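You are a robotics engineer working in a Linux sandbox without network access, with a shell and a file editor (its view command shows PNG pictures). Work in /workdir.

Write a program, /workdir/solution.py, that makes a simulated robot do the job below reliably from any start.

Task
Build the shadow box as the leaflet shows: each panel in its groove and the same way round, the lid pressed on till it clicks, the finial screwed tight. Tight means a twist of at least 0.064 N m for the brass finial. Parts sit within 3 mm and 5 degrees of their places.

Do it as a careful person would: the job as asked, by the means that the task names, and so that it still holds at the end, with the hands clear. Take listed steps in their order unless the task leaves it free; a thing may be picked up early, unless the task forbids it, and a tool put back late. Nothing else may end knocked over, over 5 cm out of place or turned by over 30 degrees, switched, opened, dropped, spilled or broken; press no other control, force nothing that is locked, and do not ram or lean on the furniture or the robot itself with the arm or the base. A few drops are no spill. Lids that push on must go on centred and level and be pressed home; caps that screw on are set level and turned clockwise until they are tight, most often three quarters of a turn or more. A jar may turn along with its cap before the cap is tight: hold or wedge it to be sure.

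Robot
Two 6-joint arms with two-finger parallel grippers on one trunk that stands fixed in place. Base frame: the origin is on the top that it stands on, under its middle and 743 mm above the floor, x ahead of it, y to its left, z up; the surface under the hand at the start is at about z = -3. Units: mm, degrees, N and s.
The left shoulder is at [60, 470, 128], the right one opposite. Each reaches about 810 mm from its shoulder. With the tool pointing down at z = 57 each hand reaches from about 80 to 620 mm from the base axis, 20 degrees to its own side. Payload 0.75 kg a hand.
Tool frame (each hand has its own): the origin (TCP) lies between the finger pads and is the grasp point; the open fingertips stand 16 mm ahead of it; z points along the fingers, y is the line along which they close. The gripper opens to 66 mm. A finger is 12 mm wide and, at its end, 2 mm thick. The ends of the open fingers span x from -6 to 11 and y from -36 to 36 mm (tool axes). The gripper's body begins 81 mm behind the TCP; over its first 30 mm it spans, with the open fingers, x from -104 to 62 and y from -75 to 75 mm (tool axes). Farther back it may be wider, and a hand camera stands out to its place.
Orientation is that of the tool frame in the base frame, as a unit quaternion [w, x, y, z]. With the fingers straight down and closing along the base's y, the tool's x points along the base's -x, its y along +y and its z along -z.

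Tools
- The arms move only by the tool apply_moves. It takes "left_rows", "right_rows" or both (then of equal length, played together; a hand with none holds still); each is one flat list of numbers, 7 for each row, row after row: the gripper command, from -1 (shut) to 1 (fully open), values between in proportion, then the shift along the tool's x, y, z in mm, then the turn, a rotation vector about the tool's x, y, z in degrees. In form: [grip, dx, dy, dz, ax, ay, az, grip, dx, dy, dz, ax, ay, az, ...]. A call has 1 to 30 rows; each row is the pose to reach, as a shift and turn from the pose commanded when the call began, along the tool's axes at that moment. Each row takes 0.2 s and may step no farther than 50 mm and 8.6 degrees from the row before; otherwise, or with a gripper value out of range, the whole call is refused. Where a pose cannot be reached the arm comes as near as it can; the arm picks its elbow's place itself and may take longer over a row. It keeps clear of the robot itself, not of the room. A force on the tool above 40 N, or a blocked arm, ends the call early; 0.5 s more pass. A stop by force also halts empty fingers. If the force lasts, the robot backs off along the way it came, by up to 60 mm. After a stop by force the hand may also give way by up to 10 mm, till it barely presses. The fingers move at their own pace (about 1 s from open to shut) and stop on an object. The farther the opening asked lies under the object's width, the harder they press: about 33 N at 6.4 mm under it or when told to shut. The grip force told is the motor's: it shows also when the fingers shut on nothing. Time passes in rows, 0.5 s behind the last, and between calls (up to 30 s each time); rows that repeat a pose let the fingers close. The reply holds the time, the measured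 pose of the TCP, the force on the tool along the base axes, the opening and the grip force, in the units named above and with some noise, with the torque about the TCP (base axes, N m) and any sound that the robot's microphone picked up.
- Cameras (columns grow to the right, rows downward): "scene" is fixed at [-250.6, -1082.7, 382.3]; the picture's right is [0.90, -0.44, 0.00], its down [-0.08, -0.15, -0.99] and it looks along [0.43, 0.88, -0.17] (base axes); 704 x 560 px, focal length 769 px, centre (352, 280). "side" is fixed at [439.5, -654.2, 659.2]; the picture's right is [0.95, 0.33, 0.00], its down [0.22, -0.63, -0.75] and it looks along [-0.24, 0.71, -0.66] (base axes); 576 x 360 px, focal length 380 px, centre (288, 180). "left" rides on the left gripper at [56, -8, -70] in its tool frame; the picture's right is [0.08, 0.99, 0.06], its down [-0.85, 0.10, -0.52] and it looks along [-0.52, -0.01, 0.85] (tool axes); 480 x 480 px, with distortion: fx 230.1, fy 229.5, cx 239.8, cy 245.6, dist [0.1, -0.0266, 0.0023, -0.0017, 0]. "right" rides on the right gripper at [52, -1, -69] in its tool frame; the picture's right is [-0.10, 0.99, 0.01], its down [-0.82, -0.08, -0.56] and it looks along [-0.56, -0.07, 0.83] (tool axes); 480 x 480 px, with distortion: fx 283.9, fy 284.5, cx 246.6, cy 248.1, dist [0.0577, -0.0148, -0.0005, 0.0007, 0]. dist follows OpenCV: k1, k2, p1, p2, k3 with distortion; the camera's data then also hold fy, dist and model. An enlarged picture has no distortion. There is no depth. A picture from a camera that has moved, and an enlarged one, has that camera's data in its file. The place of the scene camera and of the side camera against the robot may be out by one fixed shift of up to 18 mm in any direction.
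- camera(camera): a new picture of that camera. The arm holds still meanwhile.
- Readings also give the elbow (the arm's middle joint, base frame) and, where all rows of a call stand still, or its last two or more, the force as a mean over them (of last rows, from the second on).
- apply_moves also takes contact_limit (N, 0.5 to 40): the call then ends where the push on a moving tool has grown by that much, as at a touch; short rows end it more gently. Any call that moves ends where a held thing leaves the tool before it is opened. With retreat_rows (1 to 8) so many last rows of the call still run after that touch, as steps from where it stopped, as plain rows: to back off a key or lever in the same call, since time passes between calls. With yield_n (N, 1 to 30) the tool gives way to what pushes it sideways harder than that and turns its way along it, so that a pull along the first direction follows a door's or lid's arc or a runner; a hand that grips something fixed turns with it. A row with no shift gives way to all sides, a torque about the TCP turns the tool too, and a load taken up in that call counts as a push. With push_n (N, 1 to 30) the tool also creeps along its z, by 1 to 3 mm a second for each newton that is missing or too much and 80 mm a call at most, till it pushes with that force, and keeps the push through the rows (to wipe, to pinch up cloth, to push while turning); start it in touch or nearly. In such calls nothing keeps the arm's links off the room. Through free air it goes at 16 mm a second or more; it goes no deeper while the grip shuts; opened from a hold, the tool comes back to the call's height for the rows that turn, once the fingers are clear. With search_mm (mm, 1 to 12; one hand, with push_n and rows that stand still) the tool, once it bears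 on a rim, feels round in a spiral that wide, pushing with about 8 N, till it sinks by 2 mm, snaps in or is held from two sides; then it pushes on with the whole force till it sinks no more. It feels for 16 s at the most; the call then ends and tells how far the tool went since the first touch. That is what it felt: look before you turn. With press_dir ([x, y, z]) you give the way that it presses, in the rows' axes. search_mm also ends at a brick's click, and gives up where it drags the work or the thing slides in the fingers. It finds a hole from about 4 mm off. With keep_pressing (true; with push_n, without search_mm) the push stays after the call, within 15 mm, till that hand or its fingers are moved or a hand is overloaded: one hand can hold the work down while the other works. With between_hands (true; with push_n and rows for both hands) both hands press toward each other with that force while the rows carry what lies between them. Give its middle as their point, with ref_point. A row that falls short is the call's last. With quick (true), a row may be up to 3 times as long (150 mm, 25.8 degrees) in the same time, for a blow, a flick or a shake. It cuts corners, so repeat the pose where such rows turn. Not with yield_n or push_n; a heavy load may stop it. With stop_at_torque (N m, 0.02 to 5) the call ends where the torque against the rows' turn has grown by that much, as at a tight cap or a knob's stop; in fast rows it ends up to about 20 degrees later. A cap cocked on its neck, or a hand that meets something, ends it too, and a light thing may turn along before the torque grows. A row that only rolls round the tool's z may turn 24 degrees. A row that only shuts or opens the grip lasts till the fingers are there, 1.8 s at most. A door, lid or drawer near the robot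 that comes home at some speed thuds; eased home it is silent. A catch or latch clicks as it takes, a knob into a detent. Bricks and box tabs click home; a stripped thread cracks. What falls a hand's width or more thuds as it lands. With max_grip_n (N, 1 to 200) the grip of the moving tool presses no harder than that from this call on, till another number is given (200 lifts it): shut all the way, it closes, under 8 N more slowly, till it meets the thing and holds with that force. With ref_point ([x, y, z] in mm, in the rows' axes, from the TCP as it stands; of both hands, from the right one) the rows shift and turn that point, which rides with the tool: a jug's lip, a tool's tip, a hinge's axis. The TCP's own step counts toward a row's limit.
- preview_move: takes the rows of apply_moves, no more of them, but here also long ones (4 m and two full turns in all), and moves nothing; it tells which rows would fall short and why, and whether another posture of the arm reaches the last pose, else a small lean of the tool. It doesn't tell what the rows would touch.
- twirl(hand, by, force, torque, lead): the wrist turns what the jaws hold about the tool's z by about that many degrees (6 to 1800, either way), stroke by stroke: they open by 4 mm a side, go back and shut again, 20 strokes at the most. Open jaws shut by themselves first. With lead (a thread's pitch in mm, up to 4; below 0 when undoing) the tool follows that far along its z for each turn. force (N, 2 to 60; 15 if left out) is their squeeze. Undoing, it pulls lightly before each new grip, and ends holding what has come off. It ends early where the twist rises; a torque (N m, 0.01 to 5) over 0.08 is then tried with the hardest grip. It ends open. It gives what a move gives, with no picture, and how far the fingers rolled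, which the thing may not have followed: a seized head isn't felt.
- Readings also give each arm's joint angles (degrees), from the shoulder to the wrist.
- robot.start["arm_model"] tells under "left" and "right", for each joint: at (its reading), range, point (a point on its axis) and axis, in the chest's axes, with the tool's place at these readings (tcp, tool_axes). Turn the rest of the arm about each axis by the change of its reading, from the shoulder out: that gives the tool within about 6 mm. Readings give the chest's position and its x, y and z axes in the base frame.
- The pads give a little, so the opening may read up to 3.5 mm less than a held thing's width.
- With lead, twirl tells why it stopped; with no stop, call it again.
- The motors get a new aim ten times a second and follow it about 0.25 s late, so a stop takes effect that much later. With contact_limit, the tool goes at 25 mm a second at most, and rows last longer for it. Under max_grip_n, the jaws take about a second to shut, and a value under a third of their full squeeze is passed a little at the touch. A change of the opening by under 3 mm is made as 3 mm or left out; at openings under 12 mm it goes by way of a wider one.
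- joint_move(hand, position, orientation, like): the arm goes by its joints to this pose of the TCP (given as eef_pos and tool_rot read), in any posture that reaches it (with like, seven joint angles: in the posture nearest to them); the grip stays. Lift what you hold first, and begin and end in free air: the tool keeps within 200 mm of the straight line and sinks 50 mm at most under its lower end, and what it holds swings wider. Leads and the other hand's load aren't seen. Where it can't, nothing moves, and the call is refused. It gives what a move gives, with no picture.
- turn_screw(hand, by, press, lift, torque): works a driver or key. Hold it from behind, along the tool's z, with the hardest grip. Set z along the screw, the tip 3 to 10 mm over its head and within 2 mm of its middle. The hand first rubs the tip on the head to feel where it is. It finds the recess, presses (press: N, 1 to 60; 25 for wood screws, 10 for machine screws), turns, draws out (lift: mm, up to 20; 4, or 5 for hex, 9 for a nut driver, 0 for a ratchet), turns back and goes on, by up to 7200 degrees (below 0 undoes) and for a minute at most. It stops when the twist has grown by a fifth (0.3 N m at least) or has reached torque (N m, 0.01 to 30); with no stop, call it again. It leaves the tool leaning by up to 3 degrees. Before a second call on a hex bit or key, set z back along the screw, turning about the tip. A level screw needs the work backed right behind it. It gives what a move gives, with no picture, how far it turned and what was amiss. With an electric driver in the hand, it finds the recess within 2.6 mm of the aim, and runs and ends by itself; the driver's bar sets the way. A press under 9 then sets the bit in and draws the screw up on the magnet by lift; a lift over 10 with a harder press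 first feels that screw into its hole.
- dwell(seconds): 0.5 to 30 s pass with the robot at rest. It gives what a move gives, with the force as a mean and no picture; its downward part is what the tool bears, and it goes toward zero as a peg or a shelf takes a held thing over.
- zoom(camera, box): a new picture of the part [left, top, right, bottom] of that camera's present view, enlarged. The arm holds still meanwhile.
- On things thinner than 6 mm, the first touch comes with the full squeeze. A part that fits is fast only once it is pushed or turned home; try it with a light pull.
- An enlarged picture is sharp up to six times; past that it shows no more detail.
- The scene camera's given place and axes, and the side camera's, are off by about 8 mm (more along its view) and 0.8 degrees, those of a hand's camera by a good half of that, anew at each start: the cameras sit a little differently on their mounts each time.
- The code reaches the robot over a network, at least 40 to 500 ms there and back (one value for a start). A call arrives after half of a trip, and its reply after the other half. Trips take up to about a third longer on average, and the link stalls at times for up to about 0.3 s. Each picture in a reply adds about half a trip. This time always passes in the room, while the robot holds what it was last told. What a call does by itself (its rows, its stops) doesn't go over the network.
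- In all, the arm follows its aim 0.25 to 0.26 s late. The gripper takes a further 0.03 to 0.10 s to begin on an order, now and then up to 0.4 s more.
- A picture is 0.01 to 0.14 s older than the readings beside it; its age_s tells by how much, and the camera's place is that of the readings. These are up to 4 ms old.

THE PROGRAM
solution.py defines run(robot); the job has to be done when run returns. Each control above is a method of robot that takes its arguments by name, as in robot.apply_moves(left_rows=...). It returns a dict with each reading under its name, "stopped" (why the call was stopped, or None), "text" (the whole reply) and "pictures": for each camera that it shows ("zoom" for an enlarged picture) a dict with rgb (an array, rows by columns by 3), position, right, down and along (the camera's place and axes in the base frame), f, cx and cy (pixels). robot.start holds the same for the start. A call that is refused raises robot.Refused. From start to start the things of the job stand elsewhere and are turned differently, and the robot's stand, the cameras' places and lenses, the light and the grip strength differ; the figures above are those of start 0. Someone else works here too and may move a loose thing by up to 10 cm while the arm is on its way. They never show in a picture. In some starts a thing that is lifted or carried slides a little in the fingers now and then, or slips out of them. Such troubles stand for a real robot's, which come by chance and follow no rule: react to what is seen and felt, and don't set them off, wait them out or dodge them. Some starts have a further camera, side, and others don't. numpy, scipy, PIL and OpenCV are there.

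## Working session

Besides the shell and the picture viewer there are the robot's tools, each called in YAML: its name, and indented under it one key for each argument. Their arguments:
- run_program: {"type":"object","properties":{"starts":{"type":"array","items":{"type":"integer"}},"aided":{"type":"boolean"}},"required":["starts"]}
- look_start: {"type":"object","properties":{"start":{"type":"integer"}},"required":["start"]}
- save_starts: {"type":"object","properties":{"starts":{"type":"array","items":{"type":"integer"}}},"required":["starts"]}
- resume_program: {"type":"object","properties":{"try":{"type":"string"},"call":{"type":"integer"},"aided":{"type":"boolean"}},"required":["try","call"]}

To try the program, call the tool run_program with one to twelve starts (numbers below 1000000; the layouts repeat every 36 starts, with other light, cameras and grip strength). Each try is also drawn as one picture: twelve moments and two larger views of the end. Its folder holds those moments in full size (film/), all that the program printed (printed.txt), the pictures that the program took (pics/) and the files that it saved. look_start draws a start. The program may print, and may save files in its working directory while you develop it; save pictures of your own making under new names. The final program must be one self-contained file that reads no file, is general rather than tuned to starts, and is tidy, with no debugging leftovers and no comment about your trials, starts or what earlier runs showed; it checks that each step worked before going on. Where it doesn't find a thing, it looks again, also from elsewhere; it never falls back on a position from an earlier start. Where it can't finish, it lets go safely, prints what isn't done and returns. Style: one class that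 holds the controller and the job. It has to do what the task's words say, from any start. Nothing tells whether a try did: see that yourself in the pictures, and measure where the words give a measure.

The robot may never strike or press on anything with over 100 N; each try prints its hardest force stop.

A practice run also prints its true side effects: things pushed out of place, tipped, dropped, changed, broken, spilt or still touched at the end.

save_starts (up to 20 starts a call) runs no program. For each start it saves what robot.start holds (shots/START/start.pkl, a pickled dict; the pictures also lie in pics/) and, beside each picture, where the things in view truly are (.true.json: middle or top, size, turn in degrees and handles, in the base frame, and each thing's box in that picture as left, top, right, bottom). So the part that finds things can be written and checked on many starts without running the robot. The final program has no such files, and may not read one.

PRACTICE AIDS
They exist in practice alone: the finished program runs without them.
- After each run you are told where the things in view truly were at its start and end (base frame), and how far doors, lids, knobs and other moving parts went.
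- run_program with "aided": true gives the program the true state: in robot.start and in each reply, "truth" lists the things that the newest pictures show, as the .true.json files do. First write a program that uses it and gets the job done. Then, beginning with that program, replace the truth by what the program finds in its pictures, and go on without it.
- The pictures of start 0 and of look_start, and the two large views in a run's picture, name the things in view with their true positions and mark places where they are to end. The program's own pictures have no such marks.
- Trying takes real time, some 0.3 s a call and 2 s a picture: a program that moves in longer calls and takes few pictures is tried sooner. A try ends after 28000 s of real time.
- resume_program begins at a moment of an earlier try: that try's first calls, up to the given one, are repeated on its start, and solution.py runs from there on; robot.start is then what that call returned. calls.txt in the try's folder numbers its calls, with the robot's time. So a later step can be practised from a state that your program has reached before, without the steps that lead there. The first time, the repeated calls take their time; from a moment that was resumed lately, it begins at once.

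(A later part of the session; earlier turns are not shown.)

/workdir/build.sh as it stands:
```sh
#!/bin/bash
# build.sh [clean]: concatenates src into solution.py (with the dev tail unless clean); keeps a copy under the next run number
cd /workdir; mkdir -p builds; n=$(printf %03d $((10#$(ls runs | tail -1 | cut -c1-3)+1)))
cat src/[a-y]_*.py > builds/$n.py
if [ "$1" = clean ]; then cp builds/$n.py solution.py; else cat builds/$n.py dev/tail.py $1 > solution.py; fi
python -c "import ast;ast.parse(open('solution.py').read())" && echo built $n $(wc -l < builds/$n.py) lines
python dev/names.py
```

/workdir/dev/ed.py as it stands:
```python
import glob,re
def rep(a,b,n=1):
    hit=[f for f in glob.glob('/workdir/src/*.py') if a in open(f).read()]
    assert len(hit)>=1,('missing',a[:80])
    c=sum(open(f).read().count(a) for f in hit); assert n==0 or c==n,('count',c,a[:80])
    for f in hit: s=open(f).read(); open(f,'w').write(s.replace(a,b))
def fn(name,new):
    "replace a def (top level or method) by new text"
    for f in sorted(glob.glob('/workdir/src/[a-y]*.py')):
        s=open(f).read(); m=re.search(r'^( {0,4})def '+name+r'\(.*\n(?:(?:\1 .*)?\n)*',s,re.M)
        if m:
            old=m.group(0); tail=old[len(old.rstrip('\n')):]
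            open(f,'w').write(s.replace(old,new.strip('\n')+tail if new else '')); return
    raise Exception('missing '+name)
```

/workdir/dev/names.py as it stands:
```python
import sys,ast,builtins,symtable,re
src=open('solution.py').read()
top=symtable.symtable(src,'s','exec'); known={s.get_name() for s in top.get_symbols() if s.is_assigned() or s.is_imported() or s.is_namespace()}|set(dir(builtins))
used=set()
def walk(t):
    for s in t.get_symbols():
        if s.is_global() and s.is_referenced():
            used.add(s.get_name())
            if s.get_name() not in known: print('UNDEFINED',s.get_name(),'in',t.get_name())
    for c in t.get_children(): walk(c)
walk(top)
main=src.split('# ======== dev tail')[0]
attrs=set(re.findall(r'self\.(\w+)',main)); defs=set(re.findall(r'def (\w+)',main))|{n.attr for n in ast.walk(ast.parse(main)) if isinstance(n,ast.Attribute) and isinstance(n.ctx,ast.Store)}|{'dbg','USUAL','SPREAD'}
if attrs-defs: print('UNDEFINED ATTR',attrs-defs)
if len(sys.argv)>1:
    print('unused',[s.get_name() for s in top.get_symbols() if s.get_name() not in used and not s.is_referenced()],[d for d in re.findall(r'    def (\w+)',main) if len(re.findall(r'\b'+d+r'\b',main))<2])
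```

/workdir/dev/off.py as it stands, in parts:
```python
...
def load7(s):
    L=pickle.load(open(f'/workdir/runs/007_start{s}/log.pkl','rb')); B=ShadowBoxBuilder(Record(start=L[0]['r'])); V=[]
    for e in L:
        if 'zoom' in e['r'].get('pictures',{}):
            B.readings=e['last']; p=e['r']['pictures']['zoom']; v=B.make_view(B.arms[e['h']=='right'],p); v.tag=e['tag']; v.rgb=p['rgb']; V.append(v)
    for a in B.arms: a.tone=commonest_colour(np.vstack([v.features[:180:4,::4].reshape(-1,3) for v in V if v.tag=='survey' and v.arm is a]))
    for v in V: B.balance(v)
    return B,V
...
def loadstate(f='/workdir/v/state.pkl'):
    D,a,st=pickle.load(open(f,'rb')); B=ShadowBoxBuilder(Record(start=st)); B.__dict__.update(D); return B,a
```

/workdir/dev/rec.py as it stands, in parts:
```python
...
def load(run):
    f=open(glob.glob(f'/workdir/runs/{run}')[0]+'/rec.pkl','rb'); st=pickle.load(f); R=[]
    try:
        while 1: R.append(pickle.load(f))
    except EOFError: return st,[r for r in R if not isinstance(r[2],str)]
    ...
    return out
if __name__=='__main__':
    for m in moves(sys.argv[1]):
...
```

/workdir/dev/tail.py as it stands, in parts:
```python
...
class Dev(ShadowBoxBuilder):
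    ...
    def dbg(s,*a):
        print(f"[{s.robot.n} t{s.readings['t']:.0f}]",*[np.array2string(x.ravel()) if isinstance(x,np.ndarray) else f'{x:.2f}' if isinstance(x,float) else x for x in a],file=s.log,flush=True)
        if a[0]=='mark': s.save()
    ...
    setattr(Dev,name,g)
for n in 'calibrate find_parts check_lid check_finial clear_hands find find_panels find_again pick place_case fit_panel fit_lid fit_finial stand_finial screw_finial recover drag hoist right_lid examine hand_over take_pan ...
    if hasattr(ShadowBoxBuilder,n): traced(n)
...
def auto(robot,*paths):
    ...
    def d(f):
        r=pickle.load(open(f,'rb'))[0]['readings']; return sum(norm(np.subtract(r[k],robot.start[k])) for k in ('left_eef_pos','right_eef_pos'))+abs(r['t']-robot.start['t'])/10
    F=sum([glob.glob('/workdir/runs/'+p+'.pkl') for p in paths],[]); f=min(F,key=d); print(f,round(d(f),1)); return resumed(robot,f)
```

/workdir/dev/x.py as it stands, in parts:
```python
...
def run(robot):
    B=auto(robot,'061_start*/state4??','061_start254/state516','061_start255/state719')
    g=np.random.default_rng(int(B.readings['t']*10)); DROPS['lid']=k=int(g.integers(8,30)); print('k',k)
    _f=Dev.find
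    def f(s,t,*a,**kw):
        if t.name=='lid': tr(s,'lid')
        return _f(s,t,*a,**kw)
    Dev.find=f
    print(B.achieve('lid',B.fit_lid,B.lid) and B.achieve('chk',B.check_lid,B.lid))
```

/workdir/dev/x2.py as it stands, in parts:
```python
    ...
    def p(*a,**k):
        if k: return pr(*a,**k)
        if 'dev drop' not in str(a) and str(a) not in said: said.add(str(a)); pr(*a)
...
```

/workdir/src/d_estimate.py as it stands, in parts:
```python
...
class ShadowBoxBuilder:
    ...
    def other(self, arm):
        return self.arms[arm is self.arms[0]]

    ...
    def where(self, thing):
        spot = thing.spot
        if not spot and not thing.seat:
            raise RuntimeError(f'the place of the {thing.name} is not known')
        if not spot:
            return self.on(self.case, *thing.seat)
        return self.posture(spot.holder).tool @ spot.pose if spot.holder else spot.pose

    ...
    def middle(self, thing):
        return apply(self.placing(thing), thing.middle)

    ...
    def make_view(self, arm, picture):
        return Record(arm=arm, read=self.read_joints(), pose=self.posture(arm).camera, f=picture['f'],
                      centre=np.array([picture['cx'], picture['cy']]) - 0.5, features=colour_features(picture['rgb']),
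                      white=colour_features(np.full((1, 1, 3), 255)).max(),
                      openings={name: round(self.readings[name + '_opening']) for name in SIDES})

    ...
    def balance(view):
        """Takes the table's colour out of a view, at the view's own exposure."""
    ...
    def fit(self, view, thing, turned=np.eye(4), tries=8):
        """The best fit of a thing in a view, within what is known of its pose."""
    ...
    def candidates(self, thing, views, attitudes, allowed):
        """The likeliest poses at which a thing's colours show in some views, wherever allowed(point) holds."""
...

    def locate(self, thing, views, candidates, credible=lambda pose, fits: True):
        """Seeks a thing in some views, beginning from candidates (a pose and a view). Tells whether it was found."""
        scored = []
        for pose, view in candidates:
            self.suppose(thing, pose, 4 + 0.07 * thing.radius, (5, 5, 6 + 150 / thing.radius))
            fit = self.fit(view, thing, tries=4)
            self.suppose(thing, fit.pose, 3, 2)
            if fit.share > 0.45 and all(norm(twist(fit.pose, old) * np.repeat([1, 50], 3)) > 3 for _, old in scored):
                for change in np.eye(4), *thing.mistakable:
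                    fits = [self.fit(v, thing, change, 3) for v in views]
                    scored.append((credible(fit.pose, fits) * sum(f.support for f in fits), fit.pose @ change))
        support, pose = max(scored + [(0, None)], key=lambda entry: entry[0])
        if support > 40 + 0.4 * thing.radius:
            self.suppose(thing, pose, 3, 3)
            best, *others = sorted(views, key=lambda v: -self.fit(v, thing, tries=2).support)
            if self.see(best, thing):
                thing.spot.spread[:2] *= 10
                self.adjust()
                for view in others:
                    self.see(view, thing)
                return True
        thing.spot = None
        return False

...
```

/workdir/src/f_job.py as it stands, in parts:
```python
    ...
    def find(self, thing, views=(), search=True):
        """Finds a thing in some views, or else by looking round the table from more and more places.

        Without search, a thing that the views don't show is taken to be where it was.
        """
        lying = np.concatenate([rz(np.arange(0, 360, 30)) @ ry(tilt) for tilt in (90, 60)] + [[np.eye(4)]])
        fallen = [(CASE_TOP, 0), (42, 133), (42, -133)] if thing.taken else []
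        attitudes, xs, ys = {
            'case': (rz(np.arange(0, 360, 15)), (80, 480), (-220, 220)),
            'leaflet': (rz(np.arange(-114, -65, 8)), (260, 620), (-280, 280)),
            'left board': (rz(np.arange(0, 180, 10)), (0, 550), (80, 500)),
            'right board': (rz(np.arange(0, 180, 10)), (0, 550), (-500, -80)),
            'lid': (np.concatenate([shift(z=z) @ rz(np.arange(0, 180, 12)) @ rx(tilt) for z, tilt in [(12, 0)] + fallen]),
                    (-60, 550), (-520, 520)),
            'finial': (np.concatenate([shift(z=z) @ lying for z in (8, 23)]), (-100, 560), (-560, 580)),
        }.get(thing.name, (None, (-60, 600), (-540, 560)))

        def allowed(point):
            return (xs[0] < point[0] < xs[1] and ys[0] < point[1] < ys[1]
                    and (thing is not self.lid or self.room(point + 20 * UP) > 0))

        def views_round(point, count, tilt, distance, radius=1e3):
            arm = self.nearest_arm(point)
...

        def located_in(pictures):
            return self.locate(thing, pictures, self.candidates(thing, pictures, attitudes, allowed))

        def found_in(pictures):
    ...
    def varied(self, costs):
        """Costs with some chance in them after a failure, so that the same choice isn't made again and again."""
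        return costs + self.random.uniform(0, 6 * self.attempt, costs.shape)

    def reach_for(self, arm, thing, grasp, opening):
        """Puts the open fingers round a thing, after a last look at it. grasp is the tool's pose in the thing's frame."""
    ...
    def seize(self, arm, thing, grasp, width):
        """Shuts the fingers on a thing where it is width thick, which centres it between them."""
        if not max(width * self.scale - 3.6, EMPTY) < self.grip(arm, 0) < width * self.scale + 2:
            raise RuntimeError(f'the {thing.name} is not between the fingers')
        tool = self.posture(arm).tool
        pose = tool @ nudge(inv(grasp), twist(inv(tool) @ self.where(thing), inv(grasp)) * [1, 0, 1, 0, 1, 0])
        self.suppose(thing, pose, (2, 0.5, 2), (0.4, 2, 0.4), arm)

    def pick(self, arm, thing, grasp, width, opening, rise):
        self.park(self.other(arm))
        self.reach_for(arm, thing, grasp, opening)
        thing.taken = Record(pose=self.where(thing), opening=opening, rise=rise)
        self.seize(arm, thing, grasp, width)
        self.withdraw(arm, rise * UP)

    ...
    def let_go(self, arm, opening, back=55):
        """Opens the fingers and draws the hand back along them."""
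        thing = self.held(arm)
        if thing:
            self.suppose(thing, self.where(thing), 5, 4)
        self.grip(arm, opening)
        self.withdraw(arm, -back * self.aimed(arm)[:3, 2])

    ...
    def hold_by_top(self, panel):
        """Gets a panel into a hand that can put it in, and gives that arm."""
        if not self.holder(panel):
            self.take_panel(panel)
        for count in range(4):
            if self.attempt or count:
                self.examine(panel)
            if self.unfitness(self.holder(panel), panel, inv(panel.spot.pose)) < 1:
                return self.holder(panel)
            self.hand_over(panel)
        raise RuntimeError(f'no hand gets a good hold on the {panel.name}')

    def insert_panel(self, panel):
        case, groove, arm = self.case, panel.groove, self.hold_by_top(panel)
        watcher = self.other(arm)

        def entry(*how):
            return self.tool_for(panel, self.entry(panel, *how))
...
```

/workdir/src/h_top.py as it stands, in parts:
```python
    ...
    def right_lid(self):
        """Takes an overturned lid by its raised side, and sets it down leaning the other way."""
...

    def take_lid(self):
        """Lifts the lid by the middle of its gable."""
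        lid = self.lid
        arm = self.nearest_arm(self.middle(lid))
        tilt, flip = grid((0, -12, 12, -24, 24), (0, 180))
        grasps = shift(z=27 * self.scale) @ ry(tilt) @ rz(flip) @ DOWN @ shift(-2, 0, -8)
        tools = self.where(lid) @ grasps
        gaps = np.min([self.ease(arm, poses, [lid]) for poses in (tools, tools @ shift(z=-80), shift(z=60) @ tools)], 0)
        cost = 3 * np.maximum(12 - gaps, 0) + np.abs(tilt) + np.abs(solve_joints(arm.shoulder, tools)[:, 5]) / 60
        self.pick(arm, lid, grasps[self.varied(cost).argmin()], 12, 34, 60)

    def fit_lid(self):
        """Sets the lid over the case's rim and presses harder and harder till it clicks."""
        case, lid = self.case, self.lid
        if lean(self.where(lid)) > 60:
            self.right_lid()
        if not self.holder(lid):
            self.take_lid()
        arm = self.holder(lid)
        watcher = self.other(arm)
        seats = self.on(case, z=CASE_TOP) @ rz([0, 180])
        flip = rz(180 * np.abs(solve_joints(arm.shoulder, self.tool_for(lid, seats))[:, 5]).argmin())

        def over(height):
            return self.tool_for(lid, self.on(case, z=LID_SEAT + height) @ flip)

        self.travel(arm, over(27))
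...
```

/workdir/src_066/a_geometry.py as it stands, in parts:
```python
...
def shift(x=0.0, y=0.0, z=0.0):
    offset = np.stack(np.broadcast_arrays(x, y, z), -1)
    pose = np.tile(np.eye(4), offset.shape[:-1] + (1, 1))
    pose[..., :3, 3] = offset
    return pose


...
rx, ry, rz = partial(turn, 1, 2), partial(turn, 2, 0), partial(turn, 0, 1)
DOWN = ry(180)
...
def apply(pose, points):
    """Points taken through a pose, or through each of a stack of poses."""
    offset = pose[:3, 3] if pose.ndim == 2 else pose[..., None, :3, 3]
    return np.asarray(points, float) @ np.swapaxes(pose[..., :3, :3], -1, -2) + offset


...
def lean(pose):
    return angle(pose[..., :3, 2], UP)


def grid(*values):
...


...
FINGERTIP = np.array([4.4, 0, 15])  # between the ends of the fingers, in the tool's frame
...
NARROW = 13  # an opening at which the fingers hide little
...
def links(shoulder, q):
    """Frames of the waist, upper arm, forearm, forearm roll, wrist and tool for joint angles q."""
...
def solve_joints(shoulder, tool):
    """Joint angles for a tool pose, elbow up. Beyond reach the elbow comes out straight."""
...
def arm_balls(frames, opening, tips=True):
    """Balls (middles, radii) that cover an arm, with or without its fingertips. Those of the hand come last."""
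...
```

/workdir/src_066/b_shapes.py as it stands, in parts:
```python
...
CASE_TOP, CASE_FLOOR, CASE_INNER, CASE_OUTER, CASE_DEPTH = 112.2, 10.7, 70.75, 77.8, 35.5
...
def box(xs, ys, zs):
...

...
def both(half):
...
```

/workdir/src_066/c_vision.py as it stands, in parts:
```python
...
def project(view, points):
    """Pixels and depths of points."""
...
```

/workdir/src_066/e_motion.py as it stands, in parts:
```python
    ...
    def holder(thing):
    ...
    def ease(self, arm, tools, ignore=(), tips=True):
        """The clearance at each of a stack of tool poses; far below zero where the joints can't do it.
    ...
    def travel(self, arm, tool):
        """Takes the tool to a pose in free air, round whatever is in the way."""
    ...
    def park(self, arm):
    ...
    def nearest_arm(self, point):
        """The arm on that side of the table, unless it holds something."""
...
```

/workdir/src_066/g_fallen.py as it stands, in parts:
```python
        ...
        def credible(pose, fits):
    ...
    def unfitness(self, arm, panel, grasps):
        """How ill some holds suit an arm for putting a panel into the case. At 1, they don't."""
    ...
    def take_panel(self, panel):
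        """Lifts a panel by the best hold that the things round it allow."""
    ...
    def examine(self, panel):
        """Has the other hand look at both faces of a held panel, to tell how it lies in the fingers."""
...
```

View /workdir/v/a.png

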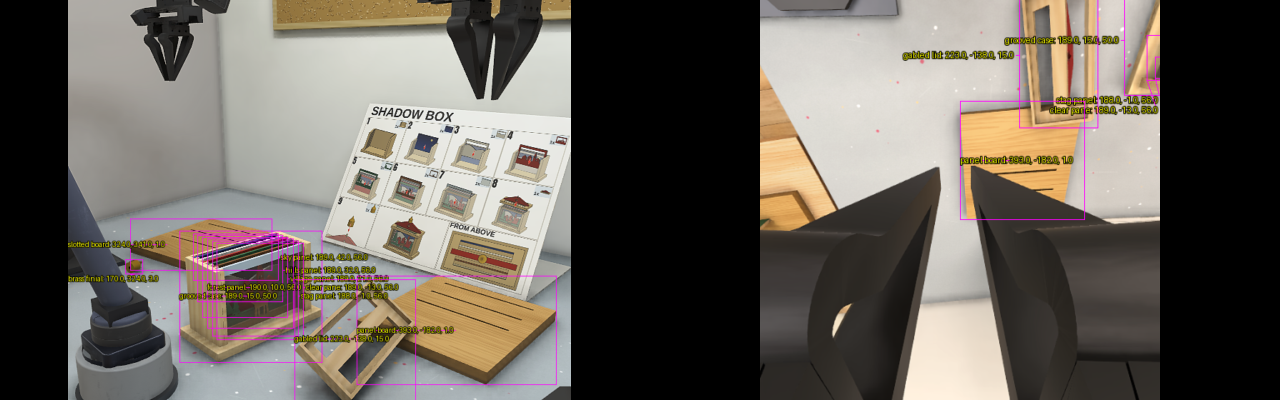

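```bash
cd /workdir && cat > v/e.py <<'E'
from ed import *
fn('right_lid','')
fn('take_lid','''
    def take_lid(self):
        """Gets the lid into a hand by its gable. If it lies overturned, the other hand lifts it by its frame first."""
        lid, size = self.lid, self.scale
        tilt, flip = grid((0, -12, 12, -24, 24), (0, 180))
        holds = ry(tilt) @ rz(flip) @ DOWN @ shift(-2, 0, -8)
        gable = shift(z=27 * size), 12
        bars = [(shift(z=6 * size) @ rx(90 * side) @ shift(z=37 * size), 12) for side in both(1)]
        bars += [(shift(35 * side, 0, 9 * size) @ rx(180), 18) for side in both(1)]

        def plan(arm, part, width):
            tools = self.where(lid) @ part @ holds
            gaps = np.min([self.ease(arm, t, [lid]) for t in (tools, tools @ shift(z=-80), shift(z=60) @ tools)], 0)
            roll = solve_joints(arm.shoulder, tools)[:, 5]
            cost = self.varied(3 * np.maximum(12 - gaps, 0) + np.abs(tilt) + np.abs(roll) / 60)
            return cost.min() + 10 * (arm is not self.nearest_arm(self.middle(lid))), arm, part @ holds[cost.argmin()], width

        if not self.holder(lid):
            parts = [gable] if lean(self.where(lid)) < 75 else bars
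            _, arm, grasp, width = min([plan(arm, *part) for arm in self.arms for part in parts], key=lambda p: p[0])
            self.dbg('lid hold', _, arm.name, width)
            self.pick(arm, lid, grasp, width, 34, 60)
        if lean(lid.spot.pose @ DOWN) > 60:
            self.hand_over(lid, gable[0] @ holds, np.abs(tilt), gable[1])
''')
rep('''        if lean(self.where(lid)) > 60:
            self.right_lid()
        if not self.holder(lid):
            self.take_lid()
''','''        self.take_lid()
''')
fn('hand_over','''
    def hand_over(self, thing, grasps, costs, width):
        """Passes a thing to the other hand, which takes it by one of some grasps where it is width thick."""
        giver = self.holder(thing)
        taker, uniform = self.other(giver), self.random.uniform
        x, y, z, yaw, slope, roll = uniform((170, -60, 230, 0, 0, 0), (320, 60, 330, 360, 90, 360), (800, 6)).T
        tools = shift(x, y, z) @ rz(yaw) @ ry(slope) @ rz(roll) @ DOWN
        tools = tools[self.ease(giver, tools) > 25]
        takes = (tools @ thing.spot.pose)[:, None] @ grasps
        joints = [solve_joints(arm.shoulder, poses) for arm, poses in ((giver, tools[:, None]), (taker, takes))]
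        (ours, radii), (theirs, _) = [arm_balls(links(arm.shoulder, q), 24) for arm, q in zip((giver, taker), joints)]
        apart = np.min([(norm(theirs - ours[:, :, [i]], axis=-1) - radii).min(-1) - r for i, r in enumerate(radii)], 0)
        free = np.min([apart] + [self.ease(taker, takes @ shift(z=-back), [thing]) for back in (0, 80)], 0)
        cost = (costs + 10 * np.maximum(12 - free, 0) - np.minimum(free, 30) / 5
                + sum(np.abs(q[..., [3, 5]]).sum(-1) for q in joints) / 40)
        pose, best = np.unravel_index(cost.argmin(), cost.shape)
        self.dbg('hand over', cost.min(), free[pose, best], apply(grasps[best], FINGERTIP), joints[0][pose], joints[1][pose, best])
        if free[pose, best] < 0:
            raise RuntimeError(f'the {thing.name} cannot be handed over')
        self.travel(giver, tools[pose])
        self.reach_for(taker, thing, grasps[best], width + 21)
        opening = self.readings[giver.name + '_opening']
        self.seize(taker, thing, grasps[best], width)
        self.let_go(giver, opening + NARROW, 70)
        self.park(giver)
''')
rep('''        """Gets a panel into a hand that can put it in, and gives that arm."""
        if not self.holder(panel):
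            self.take_panel(panel)
        for count in range(4):
            if self.attempt or count:
                self.examine(panel)
            if self.unfitness(self.holder(panel), panel, inv(panel.spot.pose)) < 1:
                return self.holder(panel)
            self.hand_over(panel)
''','''        """Gets a panel into a hand that can put it in, and gives that arm.

        If need be, the other hand takes it over: by its top edge if that is free, or else by one that leaves it free.
        """
        if not self.holder(panel):
            self.take_panel(panel)
        holds = self.holds((0, 0.3), (0, 12))
        for count in range(4):
            arm = self.holder(panel)
            if self.attempt or count:
                self.examine(panel)
            if self.unfitness(arm, panel, inv(panel.spot.pose)) < 1:
                return arm
            unfit = self.unfitness(self.other(arm), panel, holds.last)
            self.hand_over(panel, holds.last, holds.cost + unfit * (100 + holds.last[:, 2, 3] / 3), 3)
''')
E
./py v/e.py && sed -i "s/hoist right_lid examine/hoist examine/" dev/tail.py && grep -n "NARROW.*=\|^def both" -A1 src/a*.py src/b*.py; ./build.sh dev/x.py
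```

```text
src/a_geometry.py:102:NARROW = 13  # an opening at which the fingers hide little
src/a_geometry.py-103-SAG = np.array([0, -0.17, -0.13, -0.6, -0.6, 0])  # degrees of command per N m of weight
--
src/b_shapes.py:42:def both(half):
src/b_shapes.py-43-    return -half, half
built 068 2172 lines
```

resume_program:
  try: "065_start248"
  call: 415
  aided: true

```text
start 248: the program ran to its end; ended at 1653 s after 330 calls; force stops 0; side effects: none; picture: runs/068_start248/film.png
truly, at the start (base frame, mm): grooved case middle [347.0, 71.0, 50.0], turned 35.0 degrees; sky panel middle [352.0, 345.0, 46.0], turned -79.0 degrees; hills panel middle [303.0, 336.0, 47.0], turned 100.0 degrees; village panel middle [438.0, -180.0, 46.0], turned 93.0 degrees; forest panel middle [398.0, -182.0, 46.0], turned 93.0 degrees; stag panel middle [401.0, 354.0, 47.0], turned 100.0 degrees; clear pane middle [478.0, -178.0, 46.0], turned -87.0 degrees; gabled lid middle [272.0, -240.0, 27.0], turned -71.0 degrees; brass finial middle [170.0, 324.0, 3.0], turned -159.0 degrees; panel board middle [393.0, -182.0, 1.0], turned -87.0 degrees; slotted board middle [327.0, 340.0, 1.0], turned -80.0 degrees; shadow box leaflet middle [610.0, -2.0, 125.0], turned -87.0 degrees
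truly, at the end (base frame, mm): grooved case middle [189.0, 15.0, 50.0], turned -1.0 degrees; sky panel middle [189.0, 42.0, 56.0], turned 0.0 degrees; hills panel middle [189.0, 31.0, 56.0], turned 0.0 degrees; village panel middle [189.0, 21.0, 56.0], turned -1.0 degrees; forest panel middle [190.0, 10.0, 56.0], turned -1.0 degrees; stag panel middle [188.0, -2.0, 56.0], turned -1.0 degrees; clear pane middle [189.0, -13.0, 56.0], turned -1.0 degrees; gabled lid middle [230.0, -145.0, 17.0], turned 163.0 degrees; brass finial middle [170.0, 324.0, 3.0], turned -159.0 degrees; panel board middle [393.0, -182.0, 1.0], turned -87.0 degrees; shadow box leaflet middle [610.0, -2.0, 125.0], turned -87.0 degrees; slotted board middle [324.0, 341.0, 1.0], turned -80.0 degrees
/workdir/runs/061_start248/state415.pkl 0.6
k 27
lid: dev drop
   TRUE gabled lid [230.0, -145.0, 17.0] 163.0 154 [-43.0, 77.0]
lid: the lid is not between the fingers
   TRUE gabled lid [230.0, -145.0, 17.0] 163.0 154 [-43.0, 77.0]
lid: the lid is no longer where it was
   TRUE gabled lid [230.0, -145.0, 17.0] 163.0 154 [-43.0, 77.0]
lid: the lid is no longer where it was
   TRUE gabled lid [230.0, -145.0, 17.0] 163.0 154 [-43.0, 77.0]
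lid: the lid is no longer where it was
   TRUE gabled lid [230.0, -145.0, 17.0] 163.0 154 [-43.0, 77.0]
lid: the lid is no longer where it was
   TRUE gabled lid [230.0, -145.0, 17.0] 163.0 154 [-43.0, 77.0]
lid: the lid is no longer where it was
   TRUE gabled lid [230.0, -145.0, 17.0] 163.0 154 [-43.0, 77.0]
lid: the lid is no longer where it was
   TRUE gabled lid [230.0, -145.0, 17.0] 163.0 154 [-43.0, 77.0]
lid: the lid is no longer where it was
   TRUE gabled lid [230.0, -145.0, 17.0] 163.0 154 [-43.0, 77.0]
lid: the lid is no longer where it was
False
```

```bash
cd /workdir && sed -n 11,52p runs/068_start248/log.txt | grep -v "> \|FAIL" | cut -c1-160; ls runs/068_start248/*.jpg | head -8; python -c "
import cv2,glob,numpy as np
im=cv2.imread('runs/068_start248/film.png')[600:,60:580]; F=sorted(glob.glob('runs/068_start248/o*.jpg'))[:2]; cv2.imwrite('v/a.png',np.hstack([im]+[cv2.resize(cv2.imread(f),(400,400)) for f in F]))"
```

```text
[439 t1028]   see 439 r case 0.96 237 [-0.   0.6  0.   0.   0.  -0.1] misfit 1.65
[449 t1042]   MISS 443 r lid 0.50 494 [0. 0. 0. 0. 0. 0.]
[458 t1059]   MISS 458 r lid 0.49 490 [0. 0. 0. 0. 0. 0.]
[467 t1076]   see 464 r lid 0.77 336 [-0.8  0.3  1.2 -0.8 -2.6  0.1] misfit 0.51
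[467 t1076]   MISS 467 r lid 0.48 362 [0. 0. 0. 0. 0. 0.]
[467 t1076]   MISS 461 r lid 0.44 445 [0. 0. 0. 0. 0. 0.]
[468 t1085] lid hold 6.23 right 12
[474 t1096]   see 474 r lid 0.59 705 [-1.4  1.   0.7 -0.7 -1.  -0.2] misfit 1.25
[479 t1107]   approach [-0.3 -0.6  1.5  0.1] [-0.3  1.4 -0.   0. ] [-0.1  0.2 -0.4  0.1] [ 0.4  0.5  0.3 -0. ]
[480 t1109]   grip 0.00
[491 t1130]   see 491 r case 0.98 517 [-0.1  0.2  0.1  0.   0.  -0.1] misfit 4.45
[501 t1145]   see 498 r lid 0.79 138 [ 0.2 -0.   0.2 -0.1  1.3  0. ] misfit 0.24
[501 t1145]   see 495 r lid 0.74 60 [ 1.2  0.7 -0.7 -0.2  0.1 -0.4] misfit 0.56
[501 t1145]   MISS 501 r lid 0.44 46 [0. 0. 0. 0. 0. 0.]
[502 t1152] lid hold 22.43 right 18
[507 t1161]   MISS 507 r lid 0.35 886 [0. 0. 0. 0. 0. 0.]
[512 t1172]   see 512 l case 0.99 444 [ 0.5 -0.9  0.   0.  -0.   0.2] misfit 1.79
[565 t1277]   see 558 r lid 0.63 360 [-2.9  4.8  2.4 -3.5 -1.4  2.2] misfit 1.05
[565 t1277]   MISS 562 r lid 0.46 444 [0. 0. 0. 0. 0. 0.]
[565 t1277]   MISS 565 r lid 0.43 445 [0. 0. 0. 0. 0. 0.]
[566 t1286] lid hold 6.29 right 12
[571 t1294]   MISS 571 r lid 0.41 706 [0. 0. 0. 0. 0. 0.]
runs/068_start248/o443_lid_x.jpg
runs/068_start248/o458_lid_x.jpg
runs/068_start248/o461_lid_x.jpg
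runs/068_start248/o467_lid_x.jpg
runs/068_start248/o501_lid_x.jpg
runs/068_start248/o507_lid_x.jpg
runs/068_start248/o562_lid_x.jpg
runs/068_start248/o565_lid_x.jpg
```

View /workdir/v/a.png

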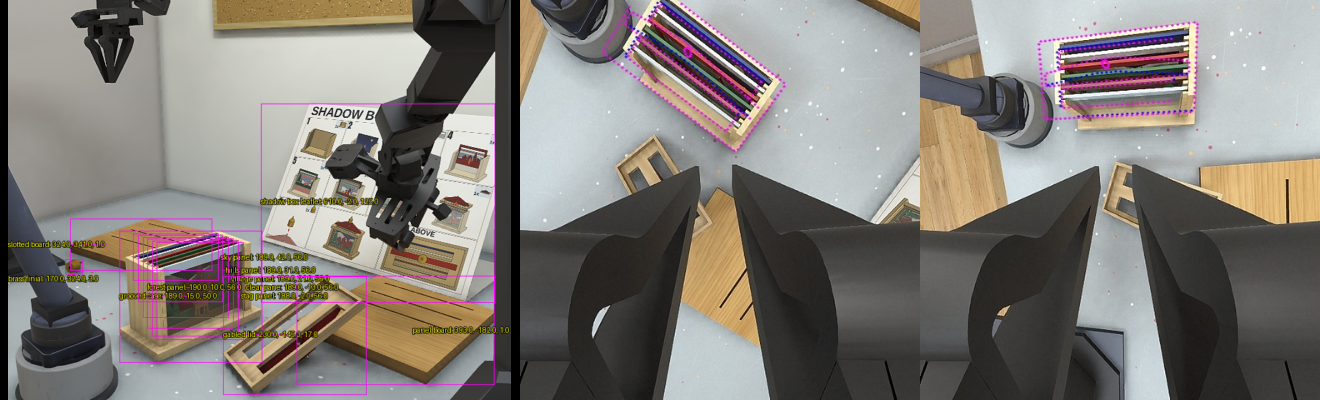

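```bash
cd /workdir && cat dev/rec.py; cat > v/lidb.py <<'E'
from off import *
import re
def recs(run):
    f=open(f'runs/{run}/rec.pkl','rb'); pickle.load(f); R=[]
    while 1:
        try: x=pickle.load(f)
        except EOFError: return R
        if not isinstance(x[2],str): R.append(x)
TR={'065_start248':(239,-175,12),'067_start248':(223,-138,15),'068_start248':(230,-145,17),'063_start245':(407,225,40),'064_start238':(123,-200,44),'066_start249':(35,-211,27)}
def groups(run,most=5):
    L=open(f'runs/{run}/log.txt').read().split('\n'); n0=int(L[0][1:].split()[0]); R=recs(run)
    rc=[int(l[1:].split()[0]) for l in L if '> recover' in l][0]
    B,_=loadstate(f'runs/{run}/state{rc}.pkl'); B.dbg=lambda *a:0; B.lid.spot=None
    G=[]
    for i,l in enumerate(L):
        if '> find lid' in l:
            a=int(l[1:].split()[0]); b=int([m for m in L[i+1:] if '] > ' in m or 'FAIL' in m][0][1:].split()[0]); V=[]
            for k in range(a-n0,b-n0):
                name,kw,o=R[k]
                if name=='zoom':
                    p=dict(o['pictures']['zoom']); p['rgb']=cv2.imdecode(p['rgb'],1); v=B.balance(B.make_view(B.arms[kw['camera']=='right'],p)); v.rgb=p['rgb']; v.id=k+n0+1; V.append(v)
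                elif 'left_eef_pos' in o: B.readings=o
            G+=[V[j:j+3] for j in range(0,len(V)-2,3)]
        if len(G)>=most: break
    return B,G[:most]
if __name__=='__main__':
  for run in TR:
    B,G=groups(run)
    for V in G:
        st=pickle.dumps((B.unknowns,B.covariance)); ns,ng=len(B.spots),len(B.sightings); t=time.time()
        B.lid.spot=None; B.find(B.lid,V,search=False)
        vis=[int(100*np.mean((np.abs(project(v,np.array(TR[run])+box(both(30),both(30),[0]))[0]-[240,130])<[240,130]).all(1))) for v in V]
        if B.lid.spot: print(run,V[0].id,vis,'off',round(norm(B.middle(B.lid)-TR[run])),round(lean(B.where(B.lid))),[(round(float(f.share),2),f.count) for f in [B.fit(v,B.lid) for v in V]],round(time.time()-t))
        else: print(run,V[0].id,vis,'none',round(time.time()-t))
        B.unknowns,B.covariance=pickle.loads(st); del B.spots[ns:],B.sightings[ng:]
E
./py v/lidb.py
```

```text
"joint command vs reading for each move of a recorded run"
import sys,glob,pickle; sys.path[:0]=['/workdir/dev','/workdir']
exec(open('/workdir/src/a_geometry.py').read())
np.set_printoptions(suppress=True,precision=2,linewidth=220)
def load(run):
    f=open(glob.glob(f'/workdir/runs/{run}')[0]+'/rec.pkl','rb'); st=pickle.load(f); R=[]
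    try:
        while 1: R.append(pickle.load(f))
    except EOFError: return st,[r for r in R if not isinstance(r[2],str)]
def pose(p,q):
    T=shift(*p); T[:3,:3]=Rotation.from_quat(np.roll(q,-1)).as_matrix(); return T
def rd(o,a): return pose(o[a+'_eef_pos'],o[a+'_tool_rot'])
SH={a:np.array([60.3,470*s,128.1]) for a,s in SIDES.items()}
def moves(run):
    st,R=load(run); C={a:rd(st,a) for a in SIDES}; out=[]; last=st
    for n,(nm,k,o) in enumerate(R,1):
        for a in SIDES:
            if nm=='joint_move' and k['hand']==a: C[a]=pose(k['position'],k['orientation'])
            if a+'_rows' in k:
                r=np.reshape(k[a+'_rows'],(-1,7)); S=shift(*r[:,1:4].T); S[:,:3,:3]=Rotation.from_rotvec(r[:,4:],degrees=True).as_matrix()
                P=C[a]@S; q=solve_joints(SH[a],rd(o,a))
                out.append(Record(n=n,a=a,c0=solve_joints(SH[a],C[a]),path=solve_joints(SH[a],P),q0=solve_joints(SH[a],rd(last,a)),q=q,tau=weight_torques(links(SH[a],q)),o=o,k=k,T=rd(o,a),C=P[-1])); C[a]=P[-1]
        if nm!='zoom': last=o
    return out
if __name__=='__main__':
    for m in moves(sys.argv[1]):
        if int(sys.argv[2])<=m.n<=int(sys.argv[3]): print(m.n,m.a[0],len(m.path),'dc',m.path[-1]-m.c0,'c-q',m.path[-1]-m.q,'F',np.array(m.o[m.a+'_wrist_force']))
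065_start248 443 [50, 25, 0] none 4
065_start248 452 [0, 75, 0] off 5 133 [(0.97, 38), (0.99, 169), (0.0, 0)] 4
065_start248 461 [0, 0, 75] none 3
067_start248 443 [75, 50, 0] none 4
067_start248 452 [50, 100, 75] none 5
067_start248 461 [0, 50, 100] none 3
067_start248 474 [100, 100, 100] off 5 142 [(0.89, 287), (0.98, 294), (0.97, 345)] 6
067_start248 491 [100, 100, 100] off 5 142 [(0.97, 285), (0.96, 292), (0.94, 332)] 7
068_start248 443 [75, 100, 75] none 5
068_start248 452 [75, 100, 50] none 4
068_start248 461 [100, 100, 100] off 39 24 [(0.44, 445), (0.71, 365), (0.48, 361)] 4
068_start248 495 [100, 100, 100] none 2
068_start248 520 [0, 0, 0] none 3
063_start245 431 [100, 100, 100] off 3 0 [(0.88, 199), (0.85, 359), (0.91, 374)] 6
064_start238 488 [100, 100, 100] off 9 1 [(0.82, 361), (0.85, 391), (0.94, 326)] 7
066_start249 435 [100, 100, 100] off 2 11 [(0.85, 266), (0.99, 180), (0.98, 288)] 6
```

```bash
cd /workdir && cat > v/e.py <<'E'
from ed import *
rep("""        fallen = [(CASE_TOP, 0), (42, 133), (42, -133)] if thing.taken else []
""","""        fallen = [shift(z=CASE_TOP), *shift(z=42) @ rx(both(133)),
                  *[shift(z=48) @ ry(pitch) @ rx(roll) for pitch in both(18) for roll in both(155)]] if thing.taken else []
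""")
rep("""            'lid': (np.concatenate([shift(z=z) @ rz(np.arange(0, 180, 12)) @ rx(tilt) for z, tilt in [(12, 0)] + fallen]),
                    (-60, 550), (-520, 520)),
""","""            'lid': (np.concatenate([rz(np.arange(0, 180, 12)) @ way for way in [shift(z=12)] + fallen]),
                    (-60, 550), (-520, 520)),
""")
rep("""        def located_in(pictures):
            return self.locate(thing, pictures, self.candidates(thing, pictures, attitudes, allowed))
""","""        def credible(_, fits):
            \"\"\"From above, the filled case looks much like the lid.\"\"\"
            return not (thing is self.lid and fallen) or sum((fit.share - 0.7) * fit.count for fit in fits) > 30

        def located_in(pictures):
            return self.locate(thing, pictures, self.candidates(thing, pictures, attitudes, allowed), credible)
""")
rep("def locate(self, thing, views, candidates, credible=lambda pose, fits: True):","def locate(self, thing, views, candidates, credible):")
E
./py v/e.py; ./py v/lidb.py
```

```text
065_start248 443 [50, 25, 0] none 5
065_start248 452 [0, 75, 0] off 5 133 [(0.97, 38), (0.99, 169), (0.0, 0)] 7
065_start248 461 [0, 0, 75] none 5
067_start248 443 [75, 50, 0] none 6
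067_start248 452 [50, 100, 75] none 8
067_start248 461 [0, 50, 100] none 4
067_start248 474 [100, 100, 100] off 5 142 [(0.89, 287), (0.98, 294), (0.97, 345)] 9
067_start248 491 [100, 100, 100] off 5 142 [(0.97, 285), (0.96, 292), (0.94, 332)] 9
068_start248 443 [75, 100, 75] none 7
068_start248 452 [75, 100, 50] none 6
068_start248 461 [100, 100, 100] off 5 154 [(0.96, 467), (0.98, 296), (0.94, 399)] 5
068_start248 495 [100, 100, 100] none 3
068_start248 520 [0, 0, 0] none 6
063_start245 431 [100, 100, 100] off 3 0 [(0.89, 198), (0.85, 359), (0.91, 373)] 9
064_start238 488 [100, 100, 100] off 9 1 [(0.82, 361), (0.85, 391), (0.94, 326)] 12
066_start249 435 [100, 100, 100] off 2 11 [(0.85, 266), (0.99, 180), (0.98, 288)] 8
```

```bash
cd /workdir && ./build.sh dev/x.py
```

```text
built 069 2177 lines
```

resume_program:
  try: "065_start248"
  call: 415
  aided: true

```text
start 248: the program ran to its end; ended at 1177 s after 90 calls; force stops 0; side effects: none; picture: runs/069_start248/film.png
truly, at the start (base frame, mm): grooved case middle [347.0, 71.0, 50.0], turned 35.0 degrees; sky panel middle [352.0, 345.0, 46.0], turned -79.0 degrees; hills panel middle [303.0, 336.0, 47.0], turned 100.0 degrees; village panel middle [438.0, -180.0, 46.0], turned 93.0 degrees; forest panel middle [398.0, -182.0, 46.0], turned 93.0 degrees; stag panel middle [401.0, 354.0, 47.0], turned 100.0 degrees; clear pane middle [478.0, -178.0, 46.0], turned -87.0 degrees; gabled lid middle [272.0, -240.0, 27.0], turned -71.0 degrees; brass finial middle [170.0, 324.0, 3.0], turned -159.0 degrees; panel board middle [393.0, -182.0, 1.0], turned -87.0 degrees; slotted board middle [327.0, 340.0, 1.0], turned -80.0 degrees; shadow box leaflet middle [610.0, -2.0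, 125.0], turned -87.0 degrees
truly, at the end (base frame, mm): grooved case middle [189.0, 15.0, 50.0], turned -1.0 degrees; sky panel middle [189.0, 42.0, 56.0], turned -1.0 degrees; hills panel middle [189.0, 32.0, 56.0], turned -1.0 degrees; village panel middle [189.0, 21.0, 56.0], turned -1.0 degrees; forest panel middle [189.0, 10.0, 56.0], turned -1.0 degrees; stag panel middle [188.0, -2.0, 56.0], turned -1.0 degrees; clear pane middle [189.0, -12.0, 56.0], turned -1.0 degrees; gabled lid middle [189.0, 15.0, 126.0], turned -1.0 degrees; brass finial middle [170.0, 324.0, 3.0], turned -159.0 degrees; panel board middle [393.0, -182.0, 1.0], turned -87.0 degrees; shadow box leaflet middle [610.0, -2.0, 125.0], turned -87.0 degrees; slotted board middle [324.0, 341.0, 1.0], turned -80.0 degrees
/workdir/runs/061_start248/state415.pkl 0.6
k 27
lid: dev drop
   TRUE gabled lid [213.0, -150.0, 14.0] -178.0 142 [-39.0, 68.0]
True
```

```bash
cd /workdir && sed -i 's/g.integers(8,30)/g.integers(21,30)/' dev/x.py && ./build.sh dev/x.py
```

```text
built 070 2177 lines
```

resume_program:
  try: "061_start253"
  call: 404
  aided: true

```text
start 253: the program ran to its end; ended at 1264 s after 211 calls; force stops 0; side effects: none; picture: runs/070_start253/film.png
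truly, at the start (base frame, mm): grooved case middle [233.0, 30.0, 52.0], turned -94.0 degrees; sky panel middle [350.0, 234.0, 49.0], turned -105.0 degrees; hills panel middle [306.0, 247.0, 49.0], turned -106.0 degrees; village panel middle [300.0, -273.0, 49.0], turned -95.0 degrees; forest panel middle [263.0, -269.0, 49.0], turned -95.0 degrees; stag panel middle [395.0, 222.0, 49.0], turned -105.0 degrees; clear pane middle [337.0, -276.0, 49.0], turned -95.0 degrees; gabled lid middle [176.0, -279.0, 37.0], turned -91.0 degrees; brass finial middle [193.0, 302.0, 8.0], turned -11.0 degrees; slotted board middle [328.0, 240.0, 6.0], turned -105.0 degrees; shadow box leaflet middle [519.0, -101.0, 131.0], turned -104.0 degrees; panel board middle [259.0, -269.0, 6.0], turned -95.0 degrees
truly, at the end (base frame, mm): grooved case middle [201.0, 2.0, 52.0], turned 1.0 degrees; sky panel middle [201.0, 28.0, 58.0], turned 1.0 degrees; hills panel middle [202.0, 17.0, 58.0], turned 1.0 degrees; village panel middle [201.0, 7.0, 58.0], turned 1.0 degrees; forest panel middle [202.0, -3.0, 58.0], turned 1.0 degrees; stag panel middle [202.0, -14.0, 58.0], turned 1.0 degrees; clear pane middle [202.0, -23.0, 58.0], turned -179.0 degrees; gabled lid middle [201.0, 2.0, 123.0], turned -179.0 degrees; brass finial middle [193.0, 302.0, 8.0], turned -11.0 degrees; panel board middle [256.0, -271.0, 6.0], turned -96.0 degrees; shadow box leaflet middle [519.0, -101.0, 131.0], turned -104.0 degrees; slotted board middle [326.0, 242.0, 6.0], turned -106.0 degrees
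/workdir/runs/061_start253/state404.pkl 0.3
k 28
lid: dev: caught again
lid: stopped in row 5 (right hand): the held thing left the tool; the commanded pose is now the measured one
   TRUE gabled lid [245.0, -87.0, 19.0] 171.0 142 [-31.0, 69.0]
lid: the lid is no longer where it was
lid: the lid is no longer where it was
lid: the lid is no longer where it was
lid: the lid is no longer where it was
lid: the lid is no longer where it was
lid: stopped in row 13 (right hand): the held thing left the tool; the commanded pose is now the measured one
   TRUE gabled lid [334.0, -461.0, 17.0] 117.0 133 [-27.0, 61.0]
True
```

resume_program:
  try: "061_start254"
  call: 516
  aided: true

```text
start 254: the program ran to its end; ended at 1218 s after 76 calls; force stops 0; side effects: none; picture: runs/071_start254/film.png
truly, at the start (base frame, mm): grooved case middle [160.0, 20.0, 48.0], turned -82.0 degrees; sky panel middle [156.0, -214.0, 45.0], turned -94.0 degrees; hills panel middle [192.0, 299.0, 45.0], turned -68.0 degrees; village panel middle [231.0, -219.0, 45.0], turned 86.0 degrees; forest panel middle [149.0, 281.0, 45.0], turned -68.0 degrees; stag panel middle [105.0, 263.0, 45.0], turned 112.0 degrees; clear pane middle [194.0, -217.0, 45.0], turned -94.0 degrees; gabled lid middle [66.0, -216.0, 34.0], turned 6.0 degrees; brass finial middle [41.0, 306.0, 18.0], turned 68.0 degrees; shadow box leaflet middle [403.0, 128.0, 127.0], turned -96.0 degrees; four-hook tree half middle [290.0, -780.0, 94.0], turned -89.0 degrees; two-hook tree half middle [213.0, -761.0, 99.0], turned -89.0 degrees; slotted board middle [127.0, 272.0, 2.0], turned -68.0 degrees; tree board middle [252.0, -765.0, 2.0], turned -89.0 degrees; panel board middle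 [152.0, -214.0, 2.0], turned -94.0 degrees
truly, at the end (base frame, mm): grooved case middle [169.0, -9.0, 48.0], turned 2.0 degrees; sky panel middle [167.0, 16.0, 54.0], turned 3.0 degrees; hills panel middle [168.0, 6.0, 54.0], turned 3.0 degrees; village panel middle [169.0, -4.0, 54.0], turned 2.0 degrees; forest panel middle [168.0, -14.0, 54.0], turned 2.0 degrees; stag panel middle [170.0, -25.0, 54.0], turned 2.0 degrees; clear pane middle [170.0, -35.0, 54.0], turned -178.0 degrees; gabled lid middle [169.0, -9.0, 120.0], turned 2.0 degrees; brass finial middle [40.0, 308.0, 18.0], turned 68.0 degrees; shadow box leaflet middle [403.0, 128.0, 127.0], turned -96.0 degrees; slotted board middle [126.0, 275.0, 2.0], turned -67.0 degrees; panel board middle [151.0, -216.0, 2.0], turned -94.0 degrees
/workdir/runs/061_start254/state516.pkl 0.3
k 24
lid: dev drop
   TRUE gabled lid [170.0, -31.0, 122.0] 5.0 8 [92.0, 152.0]
True
```

resume_program:
  try: "063_start245"
  call: 401
  aided: true

```text
start 245: the program ran to its end; ended at 1232 s after 109 calls; force stops 0; side effects: none; picture: runs/072_start245/film.png
truly, at the start (base frame, mm): grooved case middle [295.0, 73.0, 55.0], turned 159.0 degrees; sky panel middle [231.0, -285.0, 52.0], turned 57.0 degrees; hills panel middle [344.0, 252.0, 52.0], turned -105.0 degrees; village panel middle [264.0, 274.0, 52.0], turned 75.0 degrees; forest panel middle [188.0, -257.0, 52.0], turned -123.0 degrees; stag panel middle [304.0, 263.0, 52.0], turned -105.0 degrees; clear pane middle [145.0, -229.0, 52.0], turned -123.0 degrees; gabled lid middle [406.0, 235.0, 40.0], turned -105.0 degrees; brass finial middle [202.0, 299.0, 6.0], turned -162.0 degrees; panel board middle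 [349.0, 250.0, 5.0], turned 75.0 degrees; slotted board middle [210.0, -271.0, 5.0], turned 57.0 degrees; shadow box leaflet middle [543.0, -92.0, 129.0], turned -106.0 degrees
truly, at the end (base frame, mm): grooved case middle [163.0, -13.0, 55.0], turned -179.0 degrees; sky panel middle [164.0, -42.0, 62.0], turned -179.0 degrees; hills panel middle [163.0, -30.0, 62.0], turned -179.0 degrees; village panel middle [163.0, -19.0, 62.0], turned -179.0 degrees; forest panel middle [163.0, -8.0, 62.0], turned -179.0 degrees; stag panel middle [163.0, 4.0, 62.0], turned -179.0 degrees; clear pane middle [163.0, 15.0, 62.0], turned 1.0 degrees; gabled lid middle [163.0, -13.0, 135.0], turned -179.0 degrees; brass finial middle [202.0, 299.0, 6.0], turned -162.0 degrees; panel board middle [348.0, 251.0, 5.0], turned 75.0 degrees; slotted board middle [209.0, -272.0, 5.0], turned 57.0 degrees; shadow box leaflet middle [543.0, -92.0, 129.0], turned -106.0 degrees
/workdir/runs/061_start245/state401.pkl 0.4
k 24
lid: dev drop
   TRUE gabled lid [285.0, 107.0, 22.0] -23.0 154 [-41.0, 84.0]
True
```

resume_program:
  try: "064_start238"
  call: 459
  aided: true

```text
start 238: the program ran to its end; ended at 1111 s after 93 calls; force stops 0; side effects: none; picture: runs/073_start238/film.png
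truly, at the start (base frame, mm): grooved case middle [165.0, -11.0, 59.0], turned 95.0 degrees; sky panel middle [240.0, -266.0, 56.0], turned -107.0 degrees; hills panel middle [281.0, -279.0, 56.0], turned 73.0 degrees; village panel middle [407.0, 201.0, 56.0], turned 78.0 degrees; forest panel middle [200.0, -254.0, 56.0], turned -107.0 degrees; stag panel middle [303.0, 224.0, 56.0], turned 78.0 degrees; clear pane middle [355.0, 213.0, 56.0], turned 78.0 degrees; gabled lid middle [107.0, -231.0, 44.0], turned -88.0 degrees; brass finial middle [182.0, 300.0, 9.0], turned 27.0 degrees; slotted board middle [329.0, 218.0, 7.0], turned -102.0 degrees; shadow box leaflet middle [493.0, -100.0, 131.0], turned -105.0 degrees; panel board middle [195.0, -252.0, 7.0], turned -107.0 degrees
truly, at the end (base frame, mm): grooved case middle [193.0, -3.0, 59.0], turned 180.0 degrees; sky panel middle [193.0, -32.0, 66.0], turned 180.0 degrees; hills panel middle [192.0, -21.0, 66.0], turned 180.0 degrees; village panel middle [193.0, -9.0, 66.0], turned 180.0 degrees; forest panel middle [193.0, 3.0, 66.0], turned 180.0 degrees; stag panel middle [193.0, 14.0, 66.0], turned 180.0 degrees; clear pane middle [193.0, 26.0, 66.0], turned 0.0 degrees; gabled lid middle [193.0, -3.0, 141.0], turned 0.0 degrees; brass finial middle [182.0, 300.0, 9.0], turned 27.0 degrees; panel board middle [195.0, -253.0, 7.0], turned -108.0 degrees; shadow box leaflet middle [493.0, -100.0, 131.0], turned -105.0 degrees; slotted board middle [328.0, 219.0, 7.0], turned -102.0 degrees
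/workdir/runs/061_start238/state459.pkl 0.7
k 23
lid: dev drop
   TRUE gabled lid [235.0, -119.0, 19.0] 176.0 133 [-31.0, 69.0]
True
```

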